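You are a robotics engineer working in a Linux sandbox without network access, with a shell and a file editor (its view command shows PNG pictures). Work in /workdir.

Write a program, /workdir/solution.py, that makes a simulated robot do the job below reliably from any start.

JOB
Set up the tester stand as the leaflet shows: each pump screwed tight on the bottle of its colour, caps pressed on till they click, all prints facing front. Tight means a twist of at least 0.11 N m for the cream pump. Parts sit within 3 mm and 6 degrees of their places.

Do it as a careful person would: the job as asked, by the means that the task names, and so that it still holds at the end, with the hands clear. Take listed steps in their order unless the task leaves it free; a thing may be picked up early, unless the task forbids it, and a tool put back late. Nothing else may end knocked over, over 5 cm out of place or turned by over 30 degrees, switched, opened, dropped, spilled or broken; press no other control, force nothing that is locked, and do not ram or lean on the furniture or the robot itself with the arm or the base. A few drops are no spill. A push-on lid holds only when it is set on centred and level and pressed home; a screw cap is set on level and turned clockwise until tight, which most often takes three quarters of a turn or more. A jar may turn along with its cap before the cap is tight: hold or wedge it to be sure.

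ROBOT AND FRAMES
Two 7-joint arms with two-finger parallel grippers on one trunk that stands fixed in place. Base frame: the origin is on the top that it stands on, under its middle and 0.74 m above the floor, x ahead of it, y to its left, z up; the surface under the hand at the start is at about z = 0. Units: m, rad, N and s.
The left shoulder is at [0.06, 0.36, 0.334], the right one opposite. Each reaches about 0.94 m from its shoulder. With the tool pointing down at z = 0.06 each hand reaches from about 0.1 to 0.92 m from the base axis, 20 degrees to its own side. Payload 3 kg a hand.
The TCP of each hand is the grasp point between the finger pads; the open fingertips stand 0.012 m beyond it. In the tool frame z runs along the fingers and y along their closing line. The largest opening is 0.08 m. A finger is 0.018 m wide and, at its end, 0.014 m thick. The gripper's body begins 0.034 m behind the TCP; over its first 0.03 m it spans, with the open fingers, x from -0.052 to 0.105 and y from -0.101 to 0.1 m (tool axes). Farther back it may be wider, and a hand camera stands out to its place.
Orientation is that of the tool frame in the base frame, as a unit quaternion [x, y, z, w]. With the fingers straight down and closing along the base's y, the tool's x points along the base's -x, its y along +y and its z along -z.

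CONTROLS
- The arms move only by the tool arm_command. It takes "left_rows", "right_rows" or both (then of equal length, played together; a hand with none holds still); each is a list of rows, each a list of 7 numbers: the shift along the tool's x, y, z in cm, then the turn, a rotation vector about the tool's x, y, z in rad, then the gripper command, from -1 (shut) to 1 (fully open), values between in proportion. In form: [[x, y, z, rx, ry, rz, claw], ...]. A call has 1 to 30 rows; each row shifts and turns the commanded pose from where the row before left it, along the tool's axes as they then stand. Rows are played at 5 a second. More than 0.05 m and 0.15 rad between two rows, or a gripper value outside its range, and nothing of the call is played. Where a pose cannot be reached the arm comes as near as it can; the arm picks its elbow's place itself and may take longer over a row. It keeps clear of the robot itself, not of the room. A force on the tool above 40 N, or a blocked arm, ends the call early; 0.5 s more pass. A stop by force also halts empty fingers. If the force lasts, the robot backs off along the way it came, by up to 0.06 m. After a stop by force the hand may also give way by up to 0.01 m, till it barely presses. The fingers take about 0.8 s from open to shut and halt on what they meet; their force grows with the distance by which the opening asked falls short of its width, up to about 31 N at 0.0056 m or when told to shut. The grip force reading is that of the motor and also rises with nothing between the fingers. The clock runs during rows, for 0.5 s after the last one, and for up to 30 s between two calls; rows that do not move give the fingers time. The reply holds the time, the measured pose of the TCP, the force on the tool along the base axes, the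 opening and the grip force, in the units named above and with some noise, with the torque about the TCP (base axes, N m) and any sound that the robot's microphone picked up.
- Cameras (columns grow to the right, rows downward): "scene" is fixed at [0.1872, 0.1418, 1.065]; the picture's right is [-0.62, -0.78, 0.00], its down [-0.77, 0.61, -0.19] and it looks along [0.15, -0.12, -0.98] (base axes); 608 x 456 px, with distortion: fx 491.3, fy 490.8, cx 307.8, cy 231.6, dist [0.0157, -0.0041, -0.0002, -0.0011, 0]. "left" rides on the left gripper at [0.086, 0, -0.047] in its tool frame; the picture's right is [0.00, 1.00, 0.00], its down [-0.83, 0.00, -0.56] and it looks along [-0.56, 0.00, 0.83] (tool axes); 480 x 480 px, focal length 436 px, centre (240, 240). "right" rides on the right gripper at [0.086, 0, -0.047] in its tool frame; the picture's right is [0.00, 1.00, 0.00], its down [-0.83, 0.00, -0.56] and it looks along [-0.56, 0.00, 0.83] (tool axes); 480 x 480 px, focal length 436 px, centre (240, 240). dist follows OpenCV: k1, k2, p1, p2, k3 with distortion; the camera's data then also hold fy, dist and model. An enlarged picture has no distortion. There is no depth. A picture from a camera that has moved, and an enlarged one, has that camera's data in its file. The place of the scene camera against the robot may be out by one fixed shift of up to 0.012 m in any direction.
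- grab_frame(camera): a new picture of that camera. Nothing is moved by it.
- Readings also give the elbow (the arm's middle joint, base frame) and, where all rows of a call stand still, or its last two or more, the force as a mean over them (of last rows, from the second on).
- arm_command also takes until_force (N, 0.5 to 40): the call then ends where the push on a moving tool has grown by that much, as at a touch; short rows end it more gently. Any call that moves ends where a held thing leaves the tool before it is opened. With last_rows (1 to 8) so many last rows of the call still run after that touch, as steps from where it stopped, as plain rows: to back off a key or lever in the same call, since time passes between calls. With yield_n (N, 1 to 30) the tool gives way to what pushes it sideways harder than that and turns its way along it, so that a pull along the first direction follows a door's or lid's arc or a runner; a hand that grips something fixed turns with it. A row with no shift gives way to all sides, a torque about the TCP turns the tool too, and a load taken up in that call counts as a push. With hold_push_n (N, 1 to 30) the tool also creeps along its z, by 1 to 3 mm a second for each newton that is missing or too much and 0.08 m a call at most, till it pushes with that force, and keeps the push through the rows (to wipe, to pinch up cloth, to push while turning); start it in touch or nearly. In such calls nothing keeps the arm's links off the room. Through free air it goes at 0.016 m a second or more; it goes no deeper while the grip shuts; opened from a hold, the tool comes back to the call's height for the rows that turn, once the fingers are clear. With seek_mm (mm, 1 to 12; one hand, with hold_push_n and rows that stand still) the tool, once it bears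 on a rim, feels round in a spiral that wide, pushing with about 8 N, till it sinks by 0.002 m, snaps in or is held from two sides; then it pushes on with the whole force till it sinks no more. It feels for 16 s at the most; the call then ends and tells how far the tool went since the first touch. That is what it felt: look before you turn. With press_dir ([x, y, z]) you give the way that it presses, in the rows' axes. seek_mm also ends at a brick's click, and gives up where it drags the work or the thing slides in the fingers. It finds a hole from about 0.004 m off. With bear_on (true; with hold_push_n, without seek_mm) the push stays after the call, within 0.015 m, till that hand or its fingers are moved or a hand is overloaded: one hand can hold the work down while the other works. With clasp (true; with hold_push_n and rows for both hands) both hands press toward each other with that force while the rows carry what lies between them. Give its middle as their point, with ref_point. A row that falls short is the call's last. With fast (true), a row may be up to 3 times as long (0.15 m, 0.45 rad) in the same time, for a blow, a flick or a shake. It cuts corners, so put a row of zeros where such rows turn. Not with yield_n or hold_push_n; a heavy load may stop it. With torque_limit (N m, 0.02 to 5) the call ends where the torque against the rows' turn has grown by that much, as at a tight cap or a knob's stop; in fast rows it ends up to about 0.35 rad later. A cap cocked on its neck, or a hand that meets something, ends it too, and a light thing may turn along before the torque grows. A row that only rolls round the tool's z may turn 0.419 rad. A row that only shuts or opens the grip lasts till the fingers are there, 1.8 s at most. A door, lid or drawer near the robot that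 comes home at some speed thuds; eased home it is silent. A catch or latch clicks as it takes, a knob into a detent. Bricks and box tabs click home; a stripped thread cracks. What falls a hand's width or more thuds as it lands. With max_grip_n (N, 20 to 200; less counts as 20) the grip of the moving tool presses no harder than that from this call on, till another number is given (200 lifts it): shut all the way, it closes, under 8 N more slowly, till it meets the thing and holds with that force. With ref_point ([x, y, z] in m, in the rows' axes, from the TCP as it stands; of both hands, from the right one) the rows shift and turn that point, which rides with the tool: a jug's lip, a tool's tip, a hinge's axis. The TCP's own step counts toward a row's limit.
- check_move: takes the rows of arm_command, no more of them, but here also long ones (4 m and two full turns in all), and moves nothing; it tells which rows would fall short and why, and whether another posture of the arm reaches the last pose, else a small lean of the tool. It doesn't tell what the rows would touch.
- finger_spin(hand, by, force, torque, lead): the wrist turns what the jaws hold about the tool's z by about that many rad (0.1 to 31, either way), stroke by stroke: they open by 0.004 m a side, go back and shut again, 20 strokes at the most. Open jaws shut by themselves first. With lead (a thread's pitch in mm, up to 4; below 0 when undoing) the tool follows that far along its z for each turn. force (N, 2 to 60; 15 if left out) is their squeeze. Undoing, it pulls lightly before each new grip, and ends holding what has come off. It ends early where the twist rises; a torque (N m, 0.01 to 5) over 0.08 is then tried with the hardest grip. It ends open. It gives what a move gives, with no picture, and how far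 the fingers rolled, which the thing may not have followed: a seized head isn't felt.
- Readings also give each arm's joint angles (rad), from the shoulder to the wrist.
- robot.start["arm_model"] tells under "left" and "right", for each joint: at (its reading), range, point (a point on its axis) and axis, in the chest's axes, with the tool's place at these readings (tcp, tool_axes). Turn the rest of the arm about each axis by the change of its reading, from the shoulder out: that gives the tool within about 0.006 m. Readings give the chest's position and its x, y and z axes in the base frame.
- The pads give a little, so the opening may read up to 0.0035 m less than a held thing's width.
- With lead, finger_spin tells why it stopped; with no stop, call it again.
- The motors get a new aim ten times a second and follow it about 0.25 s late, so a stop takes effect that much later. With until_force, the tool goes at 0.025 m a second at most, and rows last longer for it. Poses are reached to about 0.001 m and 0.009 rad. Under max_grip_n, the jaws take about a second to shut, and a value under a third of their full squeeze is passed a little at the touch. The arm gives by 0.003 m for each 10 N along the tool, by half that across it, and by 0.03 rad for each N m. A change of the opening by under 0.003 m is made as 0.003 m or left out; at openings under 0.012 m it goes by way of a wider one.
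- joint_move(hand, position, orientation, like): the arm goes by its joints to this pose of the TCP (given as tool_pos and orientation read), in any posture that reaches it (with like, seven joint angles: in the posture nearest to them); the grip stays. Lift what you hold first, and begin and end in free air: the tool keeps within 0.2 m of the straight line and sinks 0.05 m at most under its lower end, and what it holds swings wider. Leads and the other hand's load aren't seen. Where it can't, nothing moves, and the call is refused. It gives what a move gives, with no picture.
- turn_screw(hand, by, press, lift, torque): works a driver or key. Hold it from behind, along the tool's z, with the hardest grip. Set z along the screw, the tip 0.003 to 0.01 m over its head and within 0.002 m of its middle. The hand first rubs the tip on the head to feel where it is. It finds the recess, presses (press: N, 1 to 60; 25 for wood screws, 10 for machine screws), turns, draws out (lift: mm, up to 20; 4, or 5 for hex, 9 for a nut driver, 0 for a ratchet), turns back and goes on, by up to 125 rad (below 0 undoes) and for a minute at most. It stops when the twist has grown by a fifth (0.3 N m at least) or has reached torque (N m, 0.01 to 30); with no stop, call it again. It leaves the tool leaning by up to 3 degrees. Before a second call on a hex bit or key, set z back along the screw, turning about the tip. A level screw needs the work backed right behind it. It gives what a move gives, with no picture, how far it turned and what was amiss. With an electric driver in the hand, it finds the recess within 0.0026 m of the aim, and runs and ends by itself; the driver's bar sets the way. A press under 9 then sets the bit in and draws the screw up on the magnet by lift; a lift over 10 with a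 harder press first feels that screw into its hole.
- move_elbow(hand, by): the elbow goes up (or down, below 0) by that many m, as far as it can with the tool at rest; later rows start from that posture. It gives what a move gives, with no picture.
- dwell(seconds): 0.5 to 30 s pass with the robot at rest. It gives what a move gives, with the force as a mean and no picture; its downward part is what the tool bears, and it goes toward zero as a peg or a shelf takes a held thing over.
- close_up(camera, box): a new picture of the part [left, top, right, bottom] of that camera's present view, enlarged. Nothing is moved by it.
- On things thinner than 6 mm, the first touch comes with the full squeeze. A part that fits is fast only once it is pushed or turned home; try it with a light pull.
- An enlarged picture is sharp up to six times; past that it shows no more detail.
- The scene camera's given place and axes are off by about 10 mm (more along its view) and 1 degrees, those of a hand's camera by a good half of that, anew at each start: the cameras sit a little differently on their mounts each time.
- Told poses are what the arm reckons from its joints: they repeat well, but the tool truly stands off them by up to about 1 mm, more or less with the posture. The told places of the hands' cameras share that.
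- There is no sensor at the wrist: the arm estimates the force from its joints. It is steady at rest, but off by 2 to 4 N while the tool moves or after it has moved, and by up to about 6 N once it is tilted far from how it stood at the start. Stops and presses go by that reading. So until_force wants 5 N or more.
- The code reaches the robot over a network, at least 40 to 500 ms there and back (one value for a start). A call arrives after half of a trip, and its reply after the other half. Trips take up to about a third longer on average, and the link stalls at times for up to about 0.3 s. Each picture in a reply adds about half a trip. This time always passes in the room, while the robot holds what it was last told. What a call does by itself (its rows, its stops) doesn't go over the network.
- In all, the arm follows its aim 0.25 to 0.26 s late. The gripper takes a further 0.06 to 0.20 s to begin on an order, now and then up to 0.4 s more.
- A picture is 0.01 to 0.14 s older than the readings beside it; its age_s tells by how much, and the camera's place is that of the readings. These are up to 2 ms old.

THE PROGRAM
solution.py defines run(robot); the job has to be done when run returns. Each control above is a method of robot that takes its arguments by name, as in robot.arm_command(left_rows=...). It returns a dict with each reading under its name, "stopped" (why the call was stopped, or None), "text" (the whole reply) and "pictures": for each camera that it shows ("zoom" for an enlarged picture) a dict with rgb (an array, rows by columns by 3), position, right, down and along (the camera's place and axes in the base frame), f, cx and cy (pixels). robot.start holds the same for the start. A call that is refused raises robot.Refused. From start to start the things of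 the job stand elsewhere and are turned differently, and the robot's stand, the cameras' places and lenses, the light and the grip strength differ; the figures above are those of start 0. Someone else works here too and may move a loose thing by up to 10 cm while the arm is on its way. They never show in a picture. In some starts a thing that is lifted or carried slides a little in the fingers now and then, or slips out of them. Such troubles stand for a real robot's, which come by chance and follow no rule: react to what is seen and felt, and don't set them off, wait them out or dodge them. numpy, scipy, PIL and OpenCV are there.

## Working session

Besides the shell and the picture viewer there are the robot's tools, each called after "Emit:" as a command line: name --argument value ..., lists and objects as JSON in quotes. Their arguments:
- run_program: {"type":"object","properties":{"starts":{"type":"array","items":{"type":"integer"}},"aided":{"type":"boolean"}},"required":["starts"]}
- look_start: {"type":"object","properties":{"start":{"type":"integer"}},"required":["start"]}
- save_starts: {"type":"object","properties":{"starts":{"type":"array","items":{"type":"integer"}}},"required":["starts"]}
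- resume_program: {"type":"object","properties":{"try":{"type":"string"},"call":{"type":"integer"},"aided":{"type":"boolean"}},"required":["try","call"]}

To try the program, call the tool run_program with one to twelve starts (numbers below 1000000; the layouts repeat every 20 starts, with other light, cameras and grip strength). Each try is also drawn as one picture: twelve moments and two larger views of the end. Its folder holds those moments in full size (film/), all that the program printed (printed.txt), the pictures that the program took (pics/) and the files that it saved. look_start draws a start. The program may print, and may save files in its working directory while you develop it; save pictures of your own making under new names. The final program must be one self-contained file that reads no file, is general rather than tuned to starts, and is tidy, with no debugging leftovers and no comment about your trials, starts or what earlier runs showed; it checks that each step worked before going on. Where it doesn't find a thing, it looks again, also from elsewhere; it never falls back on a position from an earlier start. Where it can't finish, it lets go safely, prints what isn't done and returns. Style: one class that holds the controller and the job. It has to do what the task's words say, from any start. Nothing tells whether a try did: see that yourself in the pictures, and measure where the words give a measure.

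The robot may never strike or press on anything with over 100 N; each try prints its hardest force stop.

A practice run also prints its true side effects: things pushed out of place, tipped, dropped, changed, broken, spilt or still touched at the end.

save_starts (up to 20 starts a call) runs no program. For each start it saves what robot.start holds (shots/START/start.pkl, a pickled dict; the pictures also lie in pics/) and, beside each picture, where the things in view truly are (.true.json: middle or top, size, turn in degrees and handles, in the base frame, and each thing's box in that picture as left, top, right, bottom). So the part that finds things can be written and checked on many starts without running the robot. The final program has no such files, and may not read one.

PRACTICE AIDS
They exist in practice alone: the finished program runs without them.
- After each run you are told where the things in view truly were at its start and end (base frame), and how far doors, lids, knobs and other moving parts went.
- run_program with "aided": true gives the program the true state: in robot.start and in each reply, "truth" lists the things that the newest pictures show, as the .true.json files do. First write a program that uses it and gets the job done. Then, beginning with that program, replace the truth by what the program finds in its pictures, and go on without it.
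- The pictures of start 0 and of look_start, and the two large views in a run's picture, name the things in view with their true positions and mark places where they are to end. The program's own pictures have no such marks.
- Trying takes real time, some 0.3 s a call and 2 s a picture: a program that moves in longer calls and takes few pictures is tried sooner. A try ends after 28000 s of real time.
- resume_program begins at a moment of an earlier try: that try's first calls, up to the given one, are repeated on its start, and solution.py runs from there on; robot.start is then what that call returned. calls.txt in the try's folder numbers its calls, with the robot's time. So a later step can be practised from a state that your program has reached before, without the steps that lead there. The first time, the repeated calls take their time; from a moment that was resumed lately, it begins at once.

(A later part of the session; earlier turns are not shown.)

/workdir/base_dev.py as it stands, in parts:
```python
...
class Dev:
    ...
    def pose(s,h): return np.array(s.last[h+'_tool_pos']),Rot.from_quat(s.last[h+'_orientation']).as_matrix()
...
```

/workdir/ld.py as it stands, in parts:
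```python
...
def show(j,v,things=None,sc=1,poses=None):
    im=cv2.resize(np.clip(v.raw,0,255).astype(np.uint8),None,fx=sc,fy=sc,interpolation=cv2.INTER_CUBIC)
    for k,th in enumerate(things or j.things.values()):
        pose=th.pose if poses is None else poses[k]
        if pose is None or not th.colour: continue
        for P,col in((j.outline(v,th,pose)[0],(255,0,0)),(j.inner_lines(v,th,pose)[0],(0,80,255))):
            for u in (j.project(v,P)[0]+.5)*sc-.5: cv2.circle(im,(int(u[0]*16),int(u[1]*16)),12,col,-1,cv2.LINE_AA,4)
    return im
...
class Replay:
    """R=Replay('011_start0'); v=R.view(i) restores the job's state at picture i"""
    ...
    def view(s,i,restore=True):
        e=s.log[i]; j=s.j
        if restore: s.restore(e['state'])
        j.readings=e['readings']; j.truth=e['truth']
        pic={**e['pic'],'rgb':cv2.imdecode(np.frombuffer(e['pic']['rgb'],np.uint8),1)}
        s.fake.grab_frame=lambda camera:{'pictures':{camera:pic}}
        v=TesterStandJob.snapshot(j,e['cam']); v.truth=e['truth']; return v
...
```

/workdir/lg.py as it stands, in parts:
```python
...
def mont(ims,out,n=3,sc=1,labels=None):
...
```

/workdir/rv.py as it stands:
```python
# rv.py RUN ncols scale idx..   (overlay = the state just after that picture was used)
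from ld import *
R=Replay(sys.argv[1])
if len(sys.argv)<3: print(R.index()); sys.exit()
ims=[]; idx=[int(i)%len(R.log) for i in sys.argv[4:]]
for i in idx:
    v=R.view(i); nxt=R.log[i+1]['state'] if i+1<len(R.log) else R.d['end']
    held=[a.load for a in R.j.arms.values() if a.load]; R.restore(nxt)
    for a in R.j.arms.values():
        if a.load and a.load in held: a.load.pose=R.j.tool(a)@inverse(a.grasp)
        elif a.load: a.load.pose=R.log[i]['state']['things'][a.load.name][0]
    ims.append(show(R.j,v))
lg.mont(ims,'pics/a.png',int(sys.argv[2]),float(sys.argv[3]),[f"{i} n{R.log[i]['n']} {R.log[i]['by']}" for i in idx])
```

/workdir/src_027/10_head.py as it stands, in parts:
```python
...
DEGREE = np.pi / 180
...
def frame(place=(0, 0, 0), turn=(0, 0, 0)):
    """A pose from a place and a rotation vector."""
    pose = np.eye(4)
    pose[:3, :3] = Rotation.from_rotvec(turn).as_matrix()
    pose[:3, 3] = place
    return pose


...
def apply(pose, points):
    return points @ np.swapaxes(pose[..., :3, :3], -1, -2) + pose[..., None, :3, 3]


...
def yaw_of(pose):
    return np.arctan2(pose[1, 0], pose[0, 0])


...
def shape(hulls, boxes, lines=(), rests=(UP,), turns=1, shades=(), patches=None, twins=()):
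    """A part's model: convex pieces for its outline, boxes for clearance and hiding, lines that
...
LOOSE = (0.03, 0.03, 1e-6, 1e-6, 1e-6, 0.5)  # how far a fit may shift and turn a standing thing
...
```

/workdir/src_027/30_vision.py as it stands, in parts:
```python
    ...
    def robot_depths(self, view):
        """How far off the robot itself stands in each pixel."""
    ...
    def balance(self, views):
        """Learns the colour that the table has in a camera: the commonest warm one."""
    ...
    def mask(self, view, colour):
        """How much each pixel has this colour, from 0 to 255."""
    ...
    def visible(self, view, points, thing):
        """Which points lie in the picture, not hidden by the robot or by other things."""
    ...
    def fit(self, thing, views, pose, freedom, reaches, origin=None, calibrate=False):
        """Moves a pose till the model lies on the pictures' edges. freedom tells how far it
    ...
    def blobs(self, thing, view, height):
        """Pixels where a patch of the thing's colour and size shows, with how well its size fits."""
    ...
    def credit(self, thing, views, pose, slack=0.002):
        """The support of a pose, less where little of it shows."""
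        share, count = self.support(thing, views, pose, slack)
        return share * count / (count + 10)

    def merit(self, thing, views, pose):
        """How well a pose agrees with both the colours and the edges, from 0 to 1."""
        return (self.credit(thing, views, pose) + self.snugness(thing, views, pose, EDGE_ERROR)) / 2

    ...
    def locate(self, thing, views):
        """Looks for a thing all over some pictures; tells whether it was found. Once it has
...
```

Emit:
run_program --starts '[2020,2022,2023,2024,2025,2026,2028,2029,2031,2032,2034,2039]' --aided true

```text
start 2020: the program ran to its end; ended at 1285 s after 573 calls; force stops 0; side effects: none; picture: runs/027_start2020/film.png
truly, at the start (base frame, m): hand cream bottle middle [0.436, 0.359, 0.048], turned -31.0 degrees; hand cream bottle middle [0.445, 0.474, 0.048], turned -103.0 degrees; hand cream bottle middle [0.31, 0.375, 0.048], turned -45.0 degrees; poster card middle [0.547, 0.353, 0.098], turned -96.0 degrees; price block middle [0.153, 0.182, 0.013], turned -5.0 degrees; cream pump middle [0.462, -0.121, 0.064], turned -111.0 degrees; dust cap middle [0.177, -0.104, 0.015], turned -109.0 degrees; cream pump middle [0.5, -0.018, 0.064], turned -111.0 degrees; dust cap middle [0.269, -0.129, 0.015], turned -70.0 degrees; cream pump middle [0.481, -0.07, 0.064], turned -111.0 degrees; dust cap middle [0.251, -0.294, 0.015], turned -144.0 degrees; leaflet middle [0.684, 0.1, 0.273], turned -90.0 degrees; card rest middle [0.547, 0.353, 0.016], turned -96.0 degrees; pump rack middle [0.481, -0.07, 0.037], turned -111.0 degrees
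truly, at the end (base frame, m): hand cream bottle middle [0.36, 0.185, 0.06], turned -90.0 degrees; hand cream bottle middle [0.361, 0.099, 0.06], turned -90.0 degrees; hand cream bottle middle [0.36, 0.015, 0.06], turned -90.0 degrees; poster card middle [0.547, 0.353, 0.098], turned -96.0 degrees; price block middle [0.153, 0.182, 0.013], turned -5.0 degrees; cream pump middle [0.36, 0.185, 0.084], turned 116.0 degrees; dust cap middle [0.361, 0.099, 0.126], turned -68.0 degrees; cream pump middle [0.361, 0.099, 0.084], turned 91.0 degrees; dust cap middle [0.36, 0.185, 0.126], turned -35.0 degrees; cream pump middle [0.36, 0.015, 0.084], turned 128.0 degrees; dust cap middle [0.385, 0.408, 0.014], turned -45.0 degrees
[430 922s] STOP arm_command stopped in row 7 (left hand): the held thing left the tool; the commanded pose is now the measured one
[430 922s] heard thud, thud
Setback: the cap 3 slipped out of the fingers.
[445 984s]    set_down cap 3 [0.3888 0.4093 0.0225] [-0.94 -0.   -0.34]
Setback: the cap 3 is no longer where it was seen.
Setback: the cap 3 is no longer where it was seen.
Setback: the cap 3 is no longer where it was seen.
Setback: the cap 3 is no longer where it was seen.
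Setback: the cap 3 is no longer where it was seen.
Setback: the cap 3 is no longer where it was seen.
Setback: the cap 3 is no longer where it was seen.
[573 1285s] LEFT ['a cap on the orange pump', "the orange pump's cap pressed home", 'the price block in its slot', 'the card in its slot']
[573 1285s] real 1436s cpu 205s pictures 115

start 2022: the program ran to its end; ended at 923 s after 510 calls; force stops 0; side effects: none; picture: runs/027_start2022/film.png
truly, at the start (base frame, m): hand cream bottle middle [0.246, 0.535, 0.048], turned -61.0 degrees; hand cream bottle middle [0.394, 0.555, 0.048], turned -104.0 degrees; hand cream bottle middle [0.381, 0.423, 0.048], turned -73.0 degrees; poster card middle [0.49, 0.539, 0.098], turned -97.0 degrees; price block middle [0.229, 0.102, 0.013], turned 117.0 degrees; cream pump middle [0.386, -0.195, 0.064], turned -116.0 degrees; dust cap middle [0.415, 0.024, 0.015], turned -126.0 degrees; cream pump middle [0.435, -0.096, 0.064], turned -116.0 degrees; cream pump middle [0.411, -0.146, 0.064], turned -116.0 degrees; dust cap middle [0.231, -0.04, 0.015], turned 3.0 degrees; leaflet middle [0.684, 0.2, 0.273], turned -90.0 degrees; pump rack middle [0.411, -0.146, 0.037], turned -116.0 degrees; card rest middle [0.49, 0.539, 0.016], turned -97.0 degrees
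truly, at the end (base frame, m): hand cream bottle middle [0.36, 0.285, 0.06], turned -90.0 degrees; hand cream bottle middle [0.36, 0.2, 0.06], turned -90.0 degrees; hand cream bottle middle [0.36, 0.115, 0.06], turned -89.0 degrees; poster card middle [0.42, 0.2, 0.102], turned -90.0 degrees; price block middle [0.306, 0.2, 0.025], turned -90.0 degrees; cream pump middle [0.36, 0.285, 0.084], turned 103.0 degrees; dust cap middle [0.36, 0.2, 0.126], turned -114.0 degrees; cream pump middle [0.36, 0.2, 0.084], turned 90.0 degrees; dust cap middle [0.36, 0.115, 0.126], turned -17.0 degrees; cream pump middle [0.36, 0.115, 0.084], turned 100.0 degrees; dust cap middle [0.36, 0.285, 0.126], turned 9.0 degrees
[509 923s] LEFT []
[509 923s] real 1073s cpu 87s pictures 101

start 2023: the program ran to its end; ended at 1601 s after 823 calls; force stops 0; side effects: none; picture: runs/027_start2023/film.png
truly, at the start (base frame, m): hand cream bottle middle [0.45, 0.506, 0.048], turned -73.0 degrees; hand cream bottle middle [0.355, 0.432, 0.048], turned -34.0 degrees; poster card middle [0.524, 0.437, 0.098], turned -91.0 degrees; price block middle [0.093, 0.089, 0.013], turned -21.0 degrees; cream pump middle [0.487, -0.112, 0.064], turned -81.0 degrees; dust cap middle [0.347, -0.036, 0.015], turned 171.0 degrees; cream pump middle [0.47, -0.004, 0.064], turned -81.0 degrees; dust cap middle [0.339, -0.082, 0.015], turned -102.0 degrees; cream pump middle [0.478, -0.058, 0.064], turned -81.0 degrees; dust cap middle [0.214, -0.049, 0.015], turned 159.0 degrees; card rest middle [0.524, 0.437, 0.016], turned -91.0 degrees; leaflet middle [0.684, 0.2, 0.273], turned -90.0 degrees; pump rack middle [0.478, -0.058, 0.037], turned -81.0 degrees
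truly, at the end (base frame, m): hand cream bottle middle [0.36, 0.2, 0.06], turned -90.0 degrees; hand cream bottle middle [0.36, 0.115, 0.06], turned -90.0 degrees; poster card middle [0.524, 0.437, 0.098], turned -91.0 degrees; price block middle [0.299, 0.205, 0.03], turned -129.0 degrees; dust cap middle [0.36, 0.2, 0.126], turned -174.0 degrees; cream pump middle [0.36, 0.2, 0.084], turned 111.0 degrees; dust cap middle [0.36, 0.115, 0.126], turned -96.0 degrees; cream pump middle [0.36, 0.115, 0.084], turned 125.0 degrees
Setback: the pink bottle stopped 11 mm short of its seat.
Setback: the cap 1 is no longer where it was seen.
[480 963s] STOP joint_move stopped (right hand): the held thing left the tool; the commanded pose is now the measured one
Setback: the block slipped out of the fingers.
Setback: the block was not found.
Setback: the block was not found.
Setback: the block was not found.
Setback: the block was not found.
Setback: the block was not found.
Setback: the block was not found.
Setback: the block was not found.
[823 1601s] LEFT ['the price block in its slot', 'the card in its slot']
[823 1601s] real 1750s cpu 235s pictures 264

start 2024: the program ran to its end; ended at 1107 s after 498 calls; force stops 0; side effects: none; picture: runs/027_start2024/film.png
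truly, at the start (base frame, m): hand cream bottle middle [0.112, -0.035, 0.048], turned 89.0 degrees; hand cream bottle middle [0.031, 0.09, 0.048], turned -36.0 degrees; poster card middle [0.271, 0.135, 0.098], turned -71.0 degrees; price block middle [0.377, -0.418, 0.013], turned 171.0 degrees; cream pump middle [0.705, -0.307, 0.064], turned -43.0 degrees; dust cap middle [0.617, -0.362, 0.015], turned -10.0 degrees; cream pump middle [0.624, -0.232, 0.064], turned -43.0 degrees; dust cap middle [0.52, -0.492, 0.015], turned 174.0 degrees; cream pump middle [0.664, -0.269, 0.064], turned -43.0 degrees; dust cap middle [0.677, -0.402, 0.015], turned -82.0 degrees; leaflet middle [0.625, 0.059, 0.273], turned -45.0 degrees; pump rack middle [0.664, -0.269, 0.037], turned -43.0 degrees; card rest middle [0.271, 0.135, 0.016], turned -71.0 degrees
truly, at the end (base frame, m): hand cream bottle middle [0.336, -0.11, 0.06], turned -44.0 degrees; hand cream bottle middle [0.396, -0.169, 0.06], turned -45.0 degrees; hand cream bottle middle [0.456, -0.23, 0.06], turned -44.0 degrees; poster card middle [0.438, -0.127, 0.102], turned -45.0 degrees; price block middle [0.358, -0.209, 0.025], turned -45.0 degrees; cream pump middle [0.336, -0.11, 0.084], turned 179.0 degrees; dust cap middle [0.396, -0.169, 0.126], turned 26.0 degrees; cream pump middle [0.396, -0.169, 0.084], turned 127.0 degrees; dust cap middle [0.456, -0.23, 0.126], turned -148.0 degrees; cream pump middle [0.456, -0.23, 0.084], turned -166.0 degrees; dust cap middle [0.336, -0.11, 0.126], turned -40.0 degrees
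[495 1106s] LEFT []
[495 1106s] real 1254s cpu 98s pictures 99

start 2025: the program ran to its end; ended at 1012 s after 549 calls; force stops 0; side effects: none; picture: runs/027_start2025/film.png
truly, at the start (base frame, m): hand cream bottle middle [0.303, 0.21, 0.048], turned -76.0 degrees; hand cream bottle middle [0.23, 0.182, 0.048], turned -6.0 degrees; hand cream bottle middle [0.369, 0.155, 0.048], turned 147.0 degrees; poster card middle [0.54, 0.096, 0.098], turned -79.0 degrees; price block middle [0.253, 0.066, 0.013], turned -106.0 degrees; cream pump middle [0.379, -0.477, 0.064], turned -104.0 degrees; dust cap middle [0.268, -0.321, 0.015], turned -69.0 degrees; cream pump middle [0.406, -0.37, 0.064], turned -104.0 degrees; dust cap middle [0.275, -0.369, 0.015], turned -101.0 degrees; cream pump middle [0.393, -0.424, 0.064], turned -104.0 degrees; dust cap middle [0.265, -0.438, 0.015], turned -120.0 degrees; leaflet middle [0.683, -0.113, 0.273], turned -91.0 degrees; pump rack middle [0.393, -0.424, 0.037], turned -104.0 degrees; card rest middle [0.54, 0.096, 0.016], turned -79.0 degrees
truly, at the end (base frame, m): hand cream bottle middle [0.36, -0.016, 0.06], turned -90.0 degrees; hand cream bottle middle [0.36, -0.1, 0.06], turned -89.0 degrees; hand cream bottle middle [0.36, -0.185, 0.06], turned -90.0 degrees; poster card middle [0.42, -0.1, 0.102], turned -90.0 degrees; price block middle [0.306, -0.1, 0.025], turned -90.0 degrees; cream pump middle [0.36, -0.016, 0.084], turned -177.0 degrees; dust cap middle [0.36, -0.016, 0.126], turned -14.0 degrees; cream pump middle [0.36, -0.1, 0.084], turned 124.0 degrees; dust cap middle [0.36, -0.1, 0.126], turned -155.0 degrees; cream pump middle [0.36, -0.185, 0.084], turned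 130.0 degrees; dust cap middle [0.36, -0.185, 0.126], turned 163.0 degrees
[547 1012s] LEFT []
[547 1012s] real 1247s cpu 119s pictures 102

start 2026: the program ran to its end; ended at 1054 s after 535 calls; force stops 0; side effects: none; picture: runs/027_start2026/film.png
truly, at the start (base frame, m): hand cream bottle middle [0.382, 0.346, 0.048], turned -66.0 degrees; hand cream bottle middle [0.307, 0.5, 0.048], turned -35.0 degrees; hand cream bottle middle [0.317, 0.292, 0.048], turned -13.0 degrees; poster card middle [0.535, 0.245, 0.098], turned -101.0 degrees; price block middle [0.174, 0.083, 0.013], turned 99.0 degrees; cream pump middle [0.414, -0.284, 0.064], turned -123.0 degrees; dust cap middle [0.303, -0.194, 0.015], turned -68.0 degrees; cream pump middle [0.473, -0.191, 0.064], turned -123.0 degrees; dust cap middle [0.28, -0.13, 0.015], turned -108.0 degrees; cream pump middle [0.444, -0.237, 0.064], turned -123.0 degrees; dust cap middle [0.222, -0.216, 0.015], turned 130.0 degrees; leaflet middle [0.684, 0.05, 0.273], turned -90.0 degrees; card rest middle [0.535, 0.245, 0.016], turned -101.0 degrees; pump rack middle [0.444, -0.237, 0.037], turned -123.0 degrees
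truly, at the end (base frame, m): hand cream bottle middle [0.36, 0.136, 0.06], turned -90.0 degrees; hand cream bottle middle [0.36, 0.05, 0.06], turned -89.0 degrees; hand cream bottle middle [0.36, -0.035, 0.06], turned -90.0 degrees; poster card middle [0.42, 0.05, 0.102], turned -90.0 degrees; price block middle [0.305, 0.05, 0.025], turned -90.0 degrees; cream pump middle [0.36, 0.136, 0.084], turned 94.0 degrees; dust cap middle [0.36, 0.05, 0.126], turned -55.0 degrees; cream pump middle [0.36, 0.05, 0.084], turned 85.0 degrees; dust cap middle [0.36, 0.136, 0.126], turned -83.0 degrees; cream pump middle [0.36, -0.035, 0.084], turned 113.0 degrees; dust cap middle [0.36, -0.035, 0.126], turned 55.0 degrees
Setback: the cap 3 is no longer where it was seen.
[535 1054s] LEFT []
[535 1054s] real 1257s cpu 118s pictures 105

start 2028: the program ran to its end; ended at 1041 s after 517 calls; force stops 0; side effects: none; picture: runs/027_start2028/film.png
truly, at the start (base frame, m): hand cream bottle middle [0.161, -0.121, 0.048], turned -43.0 degrees; hand cream bottle middle [0.147, 0.118, 0.048], turned -58.0 degrees; hand cream bottle middle [0.226, -0.058, 0.048], turned -85.0 degrees; poster card middle [0.373, 0.06, 0.098], turned -53.0 degrees; price block middle [0.36, -0.376, 0.013], turned -133.0 degrees; cream pump middle [0.645, -0.321, 0.064], turned -71.0 degrees; dust cap middle [0.474, -0.346, 0.015], turned -80.0 degrees; cream pump middle [0.609, -0.217, 0.064], turned -71.0 degrees; dust cap middle [0.454, -0.464, 0.015], turned -20.0 degrees; cream pump middle [0.627, -0.269, 0.064], turned -71.0 degrees; dust cap middle [0.591, -0.508, 0.015], turned 179.0 degrees; leaflet middle [0.625, 0.059, 0.273], turned -45.0 degrees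; card rest middle [0.373, 0.06, 0.016], turned -53.0 degrees; pump rack middle [0.627, -0.269, 0.037], turned -71.0 degrees
truly, at the end (base frame, m): hand cream bottle middle [0.336, -0.109, 0.06], turned -45.0 degrees; hand cream bottle middle [0.397, -0.17, 0.06], turned -45.0 degrees; hand cream bottle middle [0.456, -0.229, 0.06], turned -45.0 degrees; poster card middle [0.438, -0.127, 0.102], turned -45.0 degrees; price block middle [0.357, -0.208, 0.025], turned -45.0 degrees; cream pump middle [0.336, -0.109, 0.084], turned 144.0 degrees; dust cap middle [0.336, -0.109, 0.126], turned -38.0 degrees; cream pump middle [0.397, -0.17, 0.084], turned 140.0 degrees; dust cap middle [0.397, -0.17, 0.126], turned 21.0 degrees; cream pump middle [0.456, -0.229, 0.084], turned 165.0 degrees; dust cap middle [0.456, -0.229, 0.126], turned -132.0 degrees
[517 1041s] LEFT []
[517 1041s] real 1247s cpu 98s pictures 106

start 2029: the program ran to its end; ended at 95 s after 88 calls; force stops 0; side effects: none; picture: runs/027_start2029/film.png
truly, at the start (base frame, m): hand cream bottle middle [0.07, 0.128, 0.048], turned 119.0 degrees; hand cream bottle middle [-0.038, 0.16, 0.048], turned -78.0 degrees; hand cream bottle middle [0.08, -0.09, 0.048], turned 145.0 degrees; poster card middle [0.213, 0.187, 0.098], turned -28.0 degrees; price block middle [0.451, -0.023, 0.013], turned 136.0 degrees; cream pump middle [0.603, -0.277, 0.064], turned -11.0 degrees; dust cap middle [0.387, -0.286, 0.015], turned -65.0 degrees; cream pump middle [0.495, -0.256, 0.064], turned -11.0 degrees; dust cap middle [0.416, -0.366, 0.015], turned -40.0 degrees; cream pump middle [0.549, -0.267, 0.064], turned -11.0 degrees; dust cap middle [0.49, -0.46,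 0.015], turned -42.0 degrees; leaflet middle [0.554, 0.13, 0.273], turned -45.0 degrees; pump rack middle [0.549, -0.267, 0.037], turned -11.0 degrees
truly, at the end (base frame, m): hand cream bottle middle [0.07, 0.128, 0.048], turned 119.0 degrees; hand cream bottle middle [-0.038, 0.16, 0.048], turned -78.0 degrees; hand cream bottle middle [0.08, -0.09, 0.048], turned 145.0 degrees; poster card middle [0.213, 0.187, 0.098], turned -28.0 degrees; price block middle [0.451, -0.023, 0.013], turned 136.0 degrees; cream pump middle [0.603, -0.277, 0.064], turned -11.0 degrees; dust cap middle [0.387, -0.286, 0.015], turned -65.0 degrees; cream pump middle [0.495, -0.256, 0.064], turned -11.0 degrees; dust cap middle [0.416, -0.366, 0.015], turned -40.0 degrees; cream pump middle [0.549, -0.267, 0.064], turned -11.0 degrees; dust cap middle [0.49, -0.46, 0.015], turned -42.0 degrees; leaflet middle [0.554, 0.13, 0.273], turned -45.0 degrees; card rest middle [0.213, 0.187, 0.016], turned -28.0 degrees
Setback: the stand was not found.
Setback: the stand was not found.
Setback: the stand was not found.
Setback: the stand was not found.
Setback: the stand was not found.
Setback: the stand was not found.
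Setback: the stand was not found.
Setback: the stand was not found.
[88 94s] LEFT ['a survey of the table', 'a clear way to the price block', 'the green bottle in its socket', 'the pink bottle in its socket', 'the orange bottle in its socket', 'the green pump on its bottle', 'the green pump screwed tight', 'the pink pump on its bottle', 'the pink pump screwed tight', 'the orange pump on its bottle', 'the orange pump screwed tight', 'a cap on the green pump', "the green pump's cap pressed home", 'a cap on the pink pump', "the pink pump's cap pressed home", 'a cap on the orange pump', "the orange pump's cap pressed home", 'the price block in its slot', 'the card in its slot']
[88 94s] real 161s cpu 21s pictures 56

start 2031: the program ran to its end; ended at 1217 s after 617 calls; force stops 0; side effects: none; picture: runs/027_start2031/film.png
truly, at the start (base frame, m): hand cream bottle middle [0.251, 0.534, 0.048], turned -96.0 degrees; hand cream bottle middle [0.275, 0.677, 0.048], turned -32.0 degrees; hand cream bottle middle [0.315, 0.425, 0.048], turned -37.0 degrees; poster card middle [0.425, 0.55, 0.098], turned -73.0 degrees; price block middle [0.427, 0.379, 0.013], turned -179.0 degrees; cream pump middle [0.51, -0.103, 0.064], turned -84.0 degrees; dust cap middle [0.271, -0.047, 0.015], turned -128.0 degrees; cream pump middle [0.498, 0.006, 0.064], turned -84.0 degrees; dust cap middle [0.416, -0.144, 0.015], turned -8.0 degrees; cream pump middle [0.504, -0.048, 0.064], turned -84.0 degrees; dust cap middle [0.347, -0.162, 0.015], turned -64.0 degrees; leaflet middle [0.684, 0.2, 0.273], turned -90.0 degrees; card rest middle [0.425, 0.55, 0.016], turned -73.0 degrees; pump rack middle [0.504, -0.048, 0.037], turned -84.0 degrees
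truly, at the end (base frame, m): hand cream bottle middle [0.36, 0.285, 0.06], turned -90.0 degrees; hand cream bottle middle [0.36, 0.199, 0.06], turned -90.0 degrees; hand cream bottle middle [0.36, 0.115, 0.06], turned -89.0 degrees; poster card middle [0.42, 0.199, 0.102], turned -90.0 degrees; price block middle [0.306, 0.199, 0.025], turned -90.0 degrees; cream pump middle [0.36, 0.285, 0.084], turned 139.0 degrees; dust cap middle [0.36, 0.199, 0.126], turned -87.0 degrees; cream pump middle [0.36, 0.199, 0.084], turned 137.0 degrees; dust cap middle [0.36, 0.115, 0.126], turned 4.0 degrees; cream pump middle [0.36, 0.115, 0.084], turned 118.0 degrees; dust cap middle [0.36, 0.285, 0.126], turned -39.0 degrees
Setback: the fingers did not close on the block.
Setback: the cap 2 is no longer where it was seen.
Setback: the cap 2 is no longer where it was seen.
[459 959s] STOP arm_command stopped in row 5 (left hand): the held thing left the tool; the commanded pose is now the measured one
Setback: the cap 2 slipped out of the fingers.
[615 1217s] LEFT []
[615 1217s] real 1415s cpu 155s pictures 122

start 2032: the program ran to its end; ended at 370 s after 163 calls; force stops 0; side effects: none; picture: runs/027_start2032/film.png
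truly, at the start (base frame, m): hand cream bottle middle [0.212, 0.134, 0.048], turned -42.0 degrees; hand cream bottle middle [0.418, 0.338, 0.048], turned -104.0 degrees; hand cream bottle middle [0.282, 0.06, 0.048], turned -146.0 degrees; poster card middle [0.508, 0.208, 0.098], turned -78.0 degrees; price block middle [0.208, -0.055, 0.013], turned 89.0 degrees; cream pump middle [0.464, -0.403, 0.064], turned -97.0 degrees; dust cap middle [0.261, -0.313, 0.015], turned -89.0 degrees; cream pump middle [0.477, -0.294, 0.064], turned -97.0 degrees; dust cap middle [0.212, -0.318, 0.015], turned -100.0 degrees; cream pump middle [0.47, -0.349, 0.064], turned -97.0 degrees; dust cap middle [0.359, -0.426, 0.015], turned -113.0 degrees; leaflet middle [0.684, -0.1, 0.273], turned -90.0 degrees; pump rack middle [0.47, -0.349, 0.037], turned -97.0 degrees; card rest middle [0.508, 0.208, 0.016], turned -78.0 degrees
truly, at the end (base frame, m): hand cream bottle middle [0.36, -0.015, 0.06], turned -90.0 degrees; hand cream bottle middle [0.443, 0.255, 0.022], turned 97.0 degrees; hand cream bottle middle [0.282, 0.06, 0.048], turned -146.0 degrees; poster card middle [0.508, 0.208, 0.098], turned -78.0 degrees; price block middle [0.208, -0.055, 0.013], turned 89.0 degrees; cream pump middle [0.464, -0.403, 0.064], turned -97.0 degrees; dust cap middle [0.261, -0.313, 0.015], turned -89.0 degrees; cream pump middle [0.477, -0.294, 0.064], turned -97.0 degrees; dust cap middle [0.212, -0.318, 0.015], turned -100.0 degrees; cream pump middle [0.47, -0.349, 0.064], turned -97.0 degrees; dust cap middle [0.359, -0.426, 0.015], turned -113.0 degrees
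[57 132s] STOP arm_command stopped in row 4 (right hand): the held thing left the tool; the commanded pose is now the measured one
Setback: the green bottle slipped out of the fingers.
[72 170s]    set_down green bottle [ 0.4135 -0.6343  0.016 ] [ 0.  1. -0.]
[103 234s]    set_down green bottle [ 0.38   -0.6008  0.    ] [ 0. -0.  1.]
[104 234s] STOP joint_move stopped (right hand): the held thing left the tool; the commanded pose is now the measured one
[104 234s] heard thud
Setback: the green bottle slipped out of the fingers.
[152 328s] STOP arm_command stopped in row 6 (right hand): the held thing left the tool; the commanded pose is now the measured one
[152 328s] heard thud
Setback: the pink bottle slipped out of the fingers.
Setback: no arm can take the pink bottle to its place.
Setback: no arm can take the pink bottle to its place.
Setback: no arm can take the pink bottle to its place.
Setback: no arm can take the pink bottle to its place.
Setback: no arm can take the pink bottle to its place.
Setback: no arm can take the pink bottle to its place.
Setback: no arm can take the pink bottle to its place.
[163 370s] LEFT ['the pink bottle in its socket', 'the orange bottle in its socket', 'the green pump on its bottle', 'the green pump screwed tight', 'the pink pump on its bottle', 'the pink pump screwed tight', 'the orange pump on its bottle', 'the orange pump screwed tight', 'a cap on the green pump', "the green pump's cap pressed home", 'a cap on the pink pump', "the pink pump's cap pressed home", 'a cap on the orange pump', "the orange pump's cap pressed home", 'the price block in its slot', 'the card in its slot']
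[163 370s] real 457s cpu 68s pictures 48

start 2034: the program ran to its end; ended at 975 s after 532 calls; force stops 0; side effects: none; picture: runs/027_start2034/film.png
truly, at the start (base frame, m): hand cream bottle middle [0.362, 0.34, 0.048], turned -80.0 degrees; hand cream bottle middle [0.411, 0.523, 0.048], turned -138.0 degrees; hand cream bottle middle [0.193, 0.108, 0.048], turned -46.0 degrees; poster card middle [0.552, 0.27, 0.098], turned -84.0 degrees; price block middle [0.17, -0.117, 0.013], turned 90.0 degrees; cream pump middle [0.491, -0.315, 0.064], turned -121.0 degrees; dust cap middle [0.384, -0.302, 0.015], turned 72.0 degrees; cream pump middle [0.548, -0.221, 0.064], turned -121.0 degrees; dust cap middle [0.341, -0.191, 0.015], turned -79.0 degrees; cream pump middle [0.52, -0.268, 0.064], turned -121.0 degrees; dust cap middle [0.318, -0.339, 0.015], turned -81.0 degrees; leaflet middle [0.684, 0.0, 0.273], turned -90.0 degrees; pump rack middle [0.52, -0.268, 0.037], turned -121.0 degrees; card rest middle [0.554, 0.27, 0.016], turned -84.0 degrees
truly, at the end (base frame, m): hand cream bottle middle [0.36, 0.085, 0.06], turned -89.0 degrees; hand cream bottle middle [0.36, 0.0, 0.06], turned -89.0 degrees; hand cream bottle middle [0.36, -0.085, 0.06], turned -91.0 degrees; poster card middle [0.42, 0.0, 0.102], turned -90.0 degrees; price block middle [0.306, 0.0, 0.025], turned -90.0 degrees; cream pump middle [0.36, 0.085, 0.084], turned 124.0 degrees; dust cap middle [0.36, -0.085, 0.126], turned 86.0 degrees; cream pump middle [0.36, 0.0, 0.084], turned 99.0 degrees; dust cap middle [0.36, 0.085, 0.126], turned -34.0 degrees; cream pump middle [0.36, -0.085, 0.084], turned -160.0 degrees; dust cap middle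 [0.36, 0.0, 0.126], turned -121.0 degrees
Setback: the card does not sit in its place.
[532 975s] LEFT []
[532 975s] real 1159s cpu 104s pictures 112

start 2039: the program ran to its end; ended at 1387 s after 705 calls; force stops 2, the hardest at 53 N; side effects: none; picture: runs/027_start2039/film.png
truly, at the start (base frame, m): hand cream bottle middle [0.209, 0.321, 0.048], turned -67.0 degrees; hand cream bottle middle [0.377, 0.407, 0.048], turned -162.0 degrees; hand cream bottle middle [0.246, 0.051, 0.048], turned 101.0 degrees; poster card middle [0.479, 0.248, 0.098], turned -71.0 degrees; price block middle [0.149, 0.119, 0.013], turned 107.0 degrees; cream pump middle [0.436, -0.375, 0.064], turned -85.0 degrees; dust cap middle [0.191, -0.237, 0.015], turned -109.0 degrees; cream pump middle [0.427, -0.266, 0.064], turned -85.0 degrees; dust cap middle [0.283, -0.221, 0.015], turned 110.0 degrees; cream pump middle [0.432, -0.321, 0.064], turned -85.0 degrees; dust cap middle [0.32, -0.303, 0.015], turned 110.0 degrees; leaflet middle [0.678, -0.007, 0.273], turned -90.0 degrees; card rest middle [0.479, 0.248, 0.016], turned -71.0 degrees; pump rack middle [0.432, -0.321, 0.037], turned -85.0 degrees
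truly, at the end (base frame, m): hand cream bottle middle [0.361, 0.084, 0.06], turned -90.0 degrees; hand cream bottle middle [0.36, 0.0, 0.06], turned -90.0 degrees; hand cream bottle middle [0.36, -0.086, 0.06], turned -90.0 degrees; poster card middle [0.42, 0.016, 0.114], turned -90.0 degrees; price block middle [0.306, 0.0, 0.025], turned -90.0 degrees; cream pump middle [0.361, 0.084, 0.084], turned 170.0 degrees; dust cap middle [0.36, 0.0, 0.126], turned 120.0 degrees; cream pump middle [0.36, 0.0, 0.084], turned 83.0 degrees; dust cap middle [0.361, 0.084, 0.126], turned 130.0 degrees; cream pump middle [0.36, -0.086, 0.084], turned 147.0 degrees; dust cap middle [0.36, -0.086, 0.126], turned 141.0 degrees
Setback: the card does not sit in its place.
Setback: the card does not sit in its place.
[574 1126s] STOP arm_command stopped in row 4 (left hand): the force on the tool passed its limit at 53 N (the readings are from after the stop); the commanded
[575 1127s] STOP arm_command stopped in row 2 (left hand): the force on the tool passed its limit at 49 N (the readings are from after the stop); the commanded
Setback: the card stopped 7 mm short of its seat.
Setback: the card stopped 8 mm short of its seat.
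[625 1254s]    set_down card [ 0.4209 -0.0009  0.012 ] [0.   0.04 1.  ]
Setback: the card was not found.
[700 1387s] LEFT ['the card as the leaflet shows it']
[700 1387s] real 1706s cpu 161s pictures 155
```

```bash
cd /workdir; cp -r src src_027; sed -n '/cap 3/,$p' runs/027_start2020/notes.txt | cut -c1-200 | head -30; echo; sed -n '/take card/,$p' runs/027_start2039/notes.txt | cut -c1-220; echo; sed -n '/take card/,$p' runs/027_start2034/notes.txt | cut -c1-220
```

```text
[419 878s p79]    take cap 3 left up [0. 0. 1.] grasp [ 0.  0. 22.] [ 0.26  0.   -0.97] cost 1.2 top 0.135 votes [  0.  -11.9]
[430 922s p81] STOP arm_command stopped in row 7 (left hand): the held thing left the tool; the commanded pose is now the measured one
[430 922s p81] heard thud, thud
[430 924s p81] SETBACK the cap 3 slipped out of the fingers
[435 936s p83]    locate cap 3 ('up [-0.  0.  1.] merit 0.74', 'err [-1.   0.5 -0.5] tilt 0.0/180')
[435 936s p83]    take cap 3 left up [ 0.  0. -1.] grasp [-4.  0. 12.] [0.71 0.   0.71] cost 2.2 top 0.135 votes [2. 0.]
[445 984s p85]    set_down cap 3 [0.3888 0.4093 0.0225] [-0.94 -0.   -0.34]
[459 1014s p89]    locate cap 3 ('up [ 1.  0. -0.] merit 0.78', 'err [-0.8 -0.7 -0.5] tilt 90.0/90')
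[459 1014s p89]    take cap 3 left up [ 1.  0. -0.] grasp [ 4.  0. 17.] [-0.71 -0.   -0.71] cost 6.3 top 0.135 votes [0.8 0. ]
[467 1030s p91] SETBACK the cap 3 is no longer where it was seen
[476 1052s p93]    locate cap 3 ('up [ 1.  0. -0.] merit 0.79', 'err [-0.9 -0.9 -0.5] tilt 90.0/90')
[476 1052s p93]    take cap 3 left up [ 1.  0. -0.] grasp [ 4.  0. 17.] [-0.71 -0.   -0.71] cost 6.2 top 0.135 votes [0.8 0. ]
[484 1071s p95] SETBACK the cap 3 is no longer where it was seen
[493 1092s p97]    locate cap 3 ('up [ 1.  0. -0.] merit 0.78', 'err [-0.9 -1.  -0.5] tilt 90.0/90')
[493 1092s p97]    take cap 3 left up [ 1.  0. -0.] grasp [ 4.  0. 17.] [-0.71 -0.   -0.71] cost 6.3 top 0.135 votes [0.8 0. ]
[500 1108s p99] SETBACK the cap 3 is no longer where it was seen
[509 1129s p101]    locate cap 3 ('up [ 1.  0. -0.] merit 0.78', 'err [-0.8 -1.  -0.5] tilt 90.0/90')
[509 1129s p101]    take cap 3 left up [ 1.  0. -0.] grasp [ 4.  0. 17.] [-0.71 -0.   -0.71] cost 6.2 top 0.135 votes [0.8 0. ]
[518 1153s p103] SETBACK the cap 3 is no longer where it was seen
[527 1175s p105]    locate cap 3 ('up [ 1.  0. -0.] merit 0.79', 'err [-0.8 -1.1 -0.5] tilt 90.0/90')
[527 1175s p105]    take cap 3 left up [ 1.  0. -0.] grasp [ 4.  0. 17.] [-0.71 -0.   -0.71] cost 6.3 top 0.135 votes [0.8 0. ]
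[536 1198s p107] SETBACK the cap 3 is no longer where it was seen
[545 1218s p109]    locate cap 3 ('up [ 1. -0. -0.] merit 0.79', 'err [-0.8 -1.1 -0.5] tilt 90.0/90')
[545 1218s p109]    take cap 3 left up [ 1. -0. -0.] grasp [ 4.  0. 17.] [-0.71  0.   -0.71] cost 6.1 top 0.135 votes [0.8 0. ]
[552 1235s p111] SETBACK the cap 3 is no longer where it was seen
[561 1255s p113]    locate cap 3 ('up [ 1.  0. -0.] merit 0.79', 'err [-0.7 -0.9 -0.5] tilt 90.0/90')
[561 1255s p113]    take cap 3 left up [ 1.  0. -0.] grasp [ 4.  0. 17.] [-0.71 -0.   -0.71] cost 6.1 top 0.135 votes [0.8 0. ]
[568 1271s p115] SETBACK the cap 3 is no longer where it was seen
[573 1285s p115] LEFT ['a cap on the orange pump', "the orange pump's cap pressed home", 'the price block in its slot', 'the card in its slot']
[573 1285s p115] real 1436s cpu 205s pictures 115

[479 952s p92]    take card right up [-0.  0.  1.] grasp [  0.   0. 170.] [-0.  0. -1.] cost 1.0 top 0.127 votes [1. 0.]
[493 979s p95] REFUSED joint_move it found no way there; nothing moved
[493 979s p95] REFUSED joint_move it found no way there; nothing moved
[497 991s p96]    load 95 card SLID [ 0.6 -0.4 -6.2] [-0.3 -0.1 -0.1] err [ 0.6  0.4 -6.6] yaw 0.1 tilt 0.5/0 base [-0.8  0.8]
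[508 1014s p98]    load 97 card SLID [-0.8 -0.4  0.6] [0.3 0.1 0. ] err [-0.1 -0.  -6.1] yaw 0.1 tilt 0.1/0 base [-0.7  0.6]
[511 1018s p100]    load 99 card SLID [ 0.1  0.2 -0.1] [-0.3 -0.1 -0.1] err [ 0.6  0.4 -5.8] yaw 0.0 tilt 0.2/0 base [-0.4  0.3]
[518 1029s p102] SETBACK the card does not sit in its place
[518 1029s p102]    take card right up [ 0.   -0.04  1.  ] grasp [  0.   0. 170.] [-0.  0. -1.] cost 0.8 top 0.123 votes [1. 0.]
[534 1058s p105] REFUSED joint_move it found no way there; nothing moved
[534 1058s p105] REFUSED joint_move it found no way there; nothing moved
[540 1068s p106]    load 105 card SLID [ 1.3  0.2 -6.5] [-0.6 -0.3 -0.5] err [ 1.6  0.9 -6.4] yaw -0.2 tilt 0.4/0 base [-0.4  0.5]
[552 1088s p108]    load 107 card SLID [-0.1 -1.1  1.2] [0.1 0.2 0.2] err [-0.   1.4 -5.8] yaw -0.3 tilt 0.4/1 base [-0.8  0.6]
[555 1092s p110]    load 109 card SLID [-1.2  0.2  1. ] [0.  0.6 0.2] err [ 0.1  0.2 -4.2] yaw -0.2 tilt 0.3/1 base [-0.4  0.3]
[564 1105s p112] SETBACK the card does not sit in its place
[564 1105s p112]    take card left up [0.   0.04 1.  ] grasp [  0.   0. 170.] [ 0.  0. -1.] cost 0.8 top 0.123 votes [1. 0.]
[574 1126s p114] STOP arm_command stopped in row 4 (left hand): the force on the tool passed its limit at 53 N (the readings are from after the stop); the commanded
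[575 1127s p114] STOP arm_command stopped in row 2 (left hand): the force on the tool passed its limit at 49 N (the readings are from after the stop); the commanded
[585 1150s p116]    load 115 card SLID [ 0.7 -0.  -3.9] [-0.2  0.7 -0. ] err [  0.6 -11.4  -3.7] yaw 0.1 tilt 0.9/7 base [0.2 0.3]
[588 1154s p118]    load 117 card SLID [-0.  -0.9 -1.3] [-0.2 -0.3 -0.3] err [  1.3 -11.   -5.3] yaw -0.1 tilt 0.7/8 base [0.3 0.2]
[599 1175s p120]    load 119 card SLID [1.1 0.3 0.3] [0.  1.1 0.2] err [  0.6 -13.8  -4.7] yaw -0.1 tilt 1.2/7 base [0.2 0.1]
[602 1178s p122]    load 121 card SLID [ 0.5 -0.1  0.7] [ 0.1 -0.8 -0.1] err [  1.4 -13.4  -4.2] yaw 0.2 tilt 1.0/9 base [0.1 0.2]
[605 1184s p122] SEEK None {'time': 1201.6, 'the left tool went since the first touch': [-0.0006, -0.0005, -0.0006], 'stops so far': '2, the hardest at 53 N'}
[605 1202s p122] SETBACK the card stopped 7 mm short of its seat
[616 1222s p124]    load 123 card SLID [2.7 0.2 0.7] [ 0.  -1.5  0. ] err [  0.7 -12.4  -3.4] yaw 0.1 tilt 1.8/8 base [-0.   0.1]
[619 1226s p126]    load 125 card SLID [ 1.   0.2 -0.2] [-0.1 -1.   0.1] err [  0.4 -12.9  -4.3] yaw 0.0 tilt 1.0/6 base [0.3 0.4]
[624 1234s p126] SEEK None {'time': 1251.0, 'the left tool went since the first touch': [0.0036, 0.0015, -0.0023], 'stops so far': '2, the hardest at 53 N'}
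[624 1251s p126] SETBACK the card stopped 8 mm short of its seat
[625 1254s p126]    set_down card [ 0.4209 -0.0009  0.012 ] [0.   0.04 1.  ]
[628 1261s p126] REFUSED joint_move it found no way there; nothing moved
[644 1287s p130]    locate card False
[646 1289s p131]    locate card False
[662 1315s p138]    locate card False
[678 1347s p145]    locate card False
[692 1365s p152]    locate card False
[692 1365s p152] SETBACK the card was not found
[696 1374s p154]    locate card ('up [0. 0. 1.] merit 0.56', 'err [ -0.4 -16.1 -12. ] yaw 0.2 tilt 0.2/7')
[696 1374s p154] done the card in its slot left err [ -0.4 -16.1 -12. ] yaw 0.2 tilt 0.2/7 
[700 1387s p155] LEFT ['the card as the leaflet shows it']
[700 1387s p155] real 1706s cpu 161s pictures 155

[467 876s p95]    take card left up [-0. -0.  1.] grasp [-80.   0. 170.] [ 0.  0. -1.] cost 1.1 top 0.162 votes [0.9 0. ]
[483 902s p99]    load 98 card SLID [0.4 0.1 0.4] [-0.1 -0.1 -0. ] err [0.3 0.9 0.6] yaw -0.3 tilt 0.1/0 base [-0.4  0.8]
[486 905s p101]    load 100 card SLID [ 0.3 -0.1 -0.4] [0.  0.1 0.1] err [-0.3 -0.1  0.4] yaw 0.0 tilt 0.1/0 base [-0.3  0.6]
[496 919s p103] SETBACK the card does not sit in its place
[496 919s p103]    take card right up [ 0.   -0.04  1.  ] grasp [-30.   0. 170.] [-0.  0. -1.] cost 0.5 top 0.123 votes [0.9 0. ]
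[513 947s p107]    load 106 card SLID [-1.5 -0.4 -0.4] [-0.1 -0.   0. ] err [ 0.5 -0.6  0.1] yaw 0.0 tilt 0.5/0 base [0.1 0.2]
[516 950s p109]    load 108 card SLID [-0.6  0.3  0.1] [ 0.1  0.1 -0.1] err [ 0.2 -0.7 -0.5] yaw -0.1 tilt 0.3/0 base [ 0.1 -0.2]
[526 964s p111] done the card in its slot left err [-0.  -0.3  0. ] yaw -0.1 tilt 0.0/0 
[532 975s p112] LEFT []
[532 975s p112] real 1159s cpu 104s pictures 112
```

```bash
cd /workdir; cat ld.py; OMP_NUM_THREADS=1 python rv.py 027_start2029 4 0.8 0 1 2 3 4 5 6 7
```

```text
import pickle,time,lg,glob,json,sys
exec(''.join(open(f).read() for f in sorted(glob.glob('src/[1-8]*.py'))))
np.set_printoptions(precision=4,suppress=True,linewidth=170)
class Fake:
    class Refused(Exception): pass
    def __init__(s,start): s.start=start
    def grab_frame(s,camera): return {'pictures':{camera:s.start['pictures'][camera]}}
def job(s): return TesterStandJob(Fake(pickle.load(open(f'shots/{s}/start.pkl','rb'))))
def show(j,v,things=None,sc=1,poses=None):
    im=cv2.resize(np.clip(v.raw,0,255).astype(np.uint8),None,fx=sc,fy=sc,interpolation=cv2.INTER_CUBIC)
    for k,th in enumerate(things or j.things.values()):
        pose=th.pose if poses is None else poses[k]
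        if pose is None or not th.colour: continue
        for P,col in((j.outline(v,th,pose)[0],(255,0,0)),(j.inner_lines(v,th,pose)[0],(0,80,255))):
            for u in (j.project(v,P)[0]+.5)*sc-.5: cv2.circle(im,(int(u[0]*16),int(u[1]*16)),12,col,-1,cv2.LINE_AA,4)
    return im
exec(open('dev.py').read())
class Replay:
    """R=Replay('011_start0'); v=R.view(i) restores the job's state at picture i"""
    def __init__(s,run):
        s.d=pickle.load(open(f'runs/{run}/log.pkl','rb')); s.log=s.d['log']; s.fake=Fake(s.d['start']); s.j=Dev(s.fake); s.j.readings=s.log[0]['readings']
    def restore(s,st):
        j=s.j; j.mount=dict(st['mount']); j.table_colour=dict(st['table'])
        for k,(p,pl,fr,*ls) in st['things'].items():
            if k in j.things: t=j.things[k]; t.pose,t.stage,t.last_seen=p,int(pl),(ls or [None])[0]; t.votes=fr.copy() if isinstance(fr,np.ndarray) else np.array([fr or 0.,0,-10,-10][:len(t.shape.twins)])
        if j.stand.pose is not None: j.furnish()
        for h,(l,g,o) in st['arms'].items(): a=j.arms[h]; a.load,a.grasp,a.opening=j.things[l] if l else None,g,o; a.firm_grasp=g
    def view(s,i,restore=True):
        e=s.log[i]; j=s.j
        if restore: s.restore(e['state'])
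        j.readings=e['readings']; j.truth=e['truth']
        pic={**e['pic'],'rgb':cv2.imdecode(np.frombuffer(e['pic']['rgb'],np.uint8),1)}
        s.fake.grab_frame=lambda camera:{'pictures':{camera:pic}}
        v=TesterStandJob.snapshot(j,e['cam']); v.truth=e['truth']; return v
    def index(s): return ' '.join(f"{i}:{e['n']}{e['cam'][0]}:{e['by']}" for i,e in enumerate(s.log))
```

View /workdir/pics/a.png

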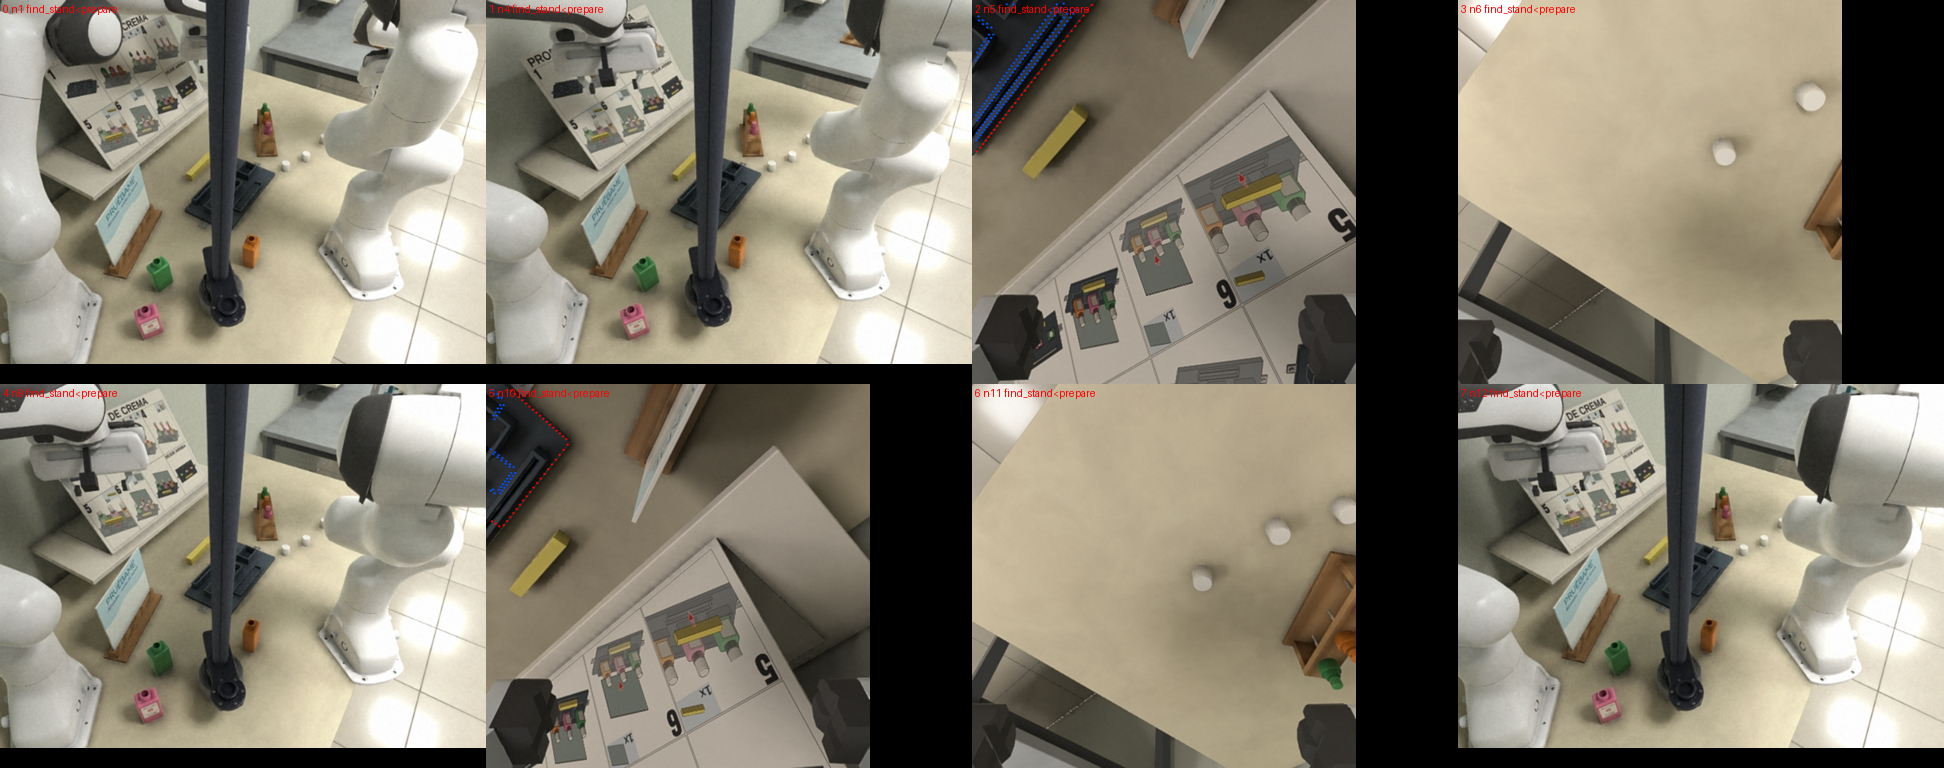

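```bash
cd /workdir; cat > t60.py <<'E'
from ld import *
R=Replay('027_start2029'); j=R.j; ims=[]
for i in (0,1,2,4,5):
    v=R.view(i); j.stand.pose=None; j.things['room'].pose=None; j.things['leaflet'].pose=None
    j.balance([v]); st=j.stand
    print(i,[ (round(b[0],2),b[2].round()) for b in j.blobs(st,v,0.018)])
    ok=j.locate(st,[v])
    if ok: print('  ',st.pose[:3,3],yaw_of(st.pose)/DEGREE,j.merit(st,[v],st.pose),j.visible(v,apply(st.pose,st.shape.corners),st).mean())
    true=frame((0.325,-0.099,0),(0,0,-45*DEGREE))
    f=j.fit(st,[v],true,LOOSE,(.02,.01,.005,-.004,0)); print('   true',f[:3,3],yaw_of(f)/DEGREE,j.credit(st,[v],f),j.merit(st,[v],f),j.visible(v,apply(f,st.shape.corners),st).mean())
    if v.camera=='scene' and i==0:
        im=show(j,v,[st],1,[f]); m=cv2.cvtColor(j.mask(v,'slate'),cv2.COLOR_GRAY2RGB); m[j.robot_depths(v)<5,0]=128; ims+=[im,m]
lg.mont(ims,'pics/a.png',2,1.5,['',''])
E
OMP_NUM_THREADS=1 python t60.py
```

```text
0 []
   true [ 0.3364 -0.0844 -0.    ] -45.76385451347346 0.7822712418300654 0.7696136159512146 0.18181818181818182
1 []
   true [ 0.3364 -0.0844 -0.    ] -45.72615555866511 0.7838235294117647 0.7696959303600752 0.18181818181818182
2 [(np.float64(0.28), array([50., 64.])), (np.float64(0.22), array([314., 466.]))]
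   [ 0.3162 -0.0842 -0.    ] -44.9377311166148 0.6737321906131002 0.17613636363636365
   true [ 0.3271 -0.0958 -0.    ] -45.195683458991574 0.6612299465240642 0.6155058097253353 0.21022727272727273
4 []
   true [ 0.3365 -0.0844 -0.    ] -45.736864703363 0.7832516339869281 0.7623916885420137 0.18181818181818182
5 [(np.float64(0.24), array([36., 82.]))]
   [ 0.2441 -0.0987  0.    ] -134.99367121805818 0.5768469195707551 0.25
   true [ 0.3272 -0.0958 -0.    ] -44.87371703158761 0.6443675509419453 0.5794202600984164 0.17045454545454544
```

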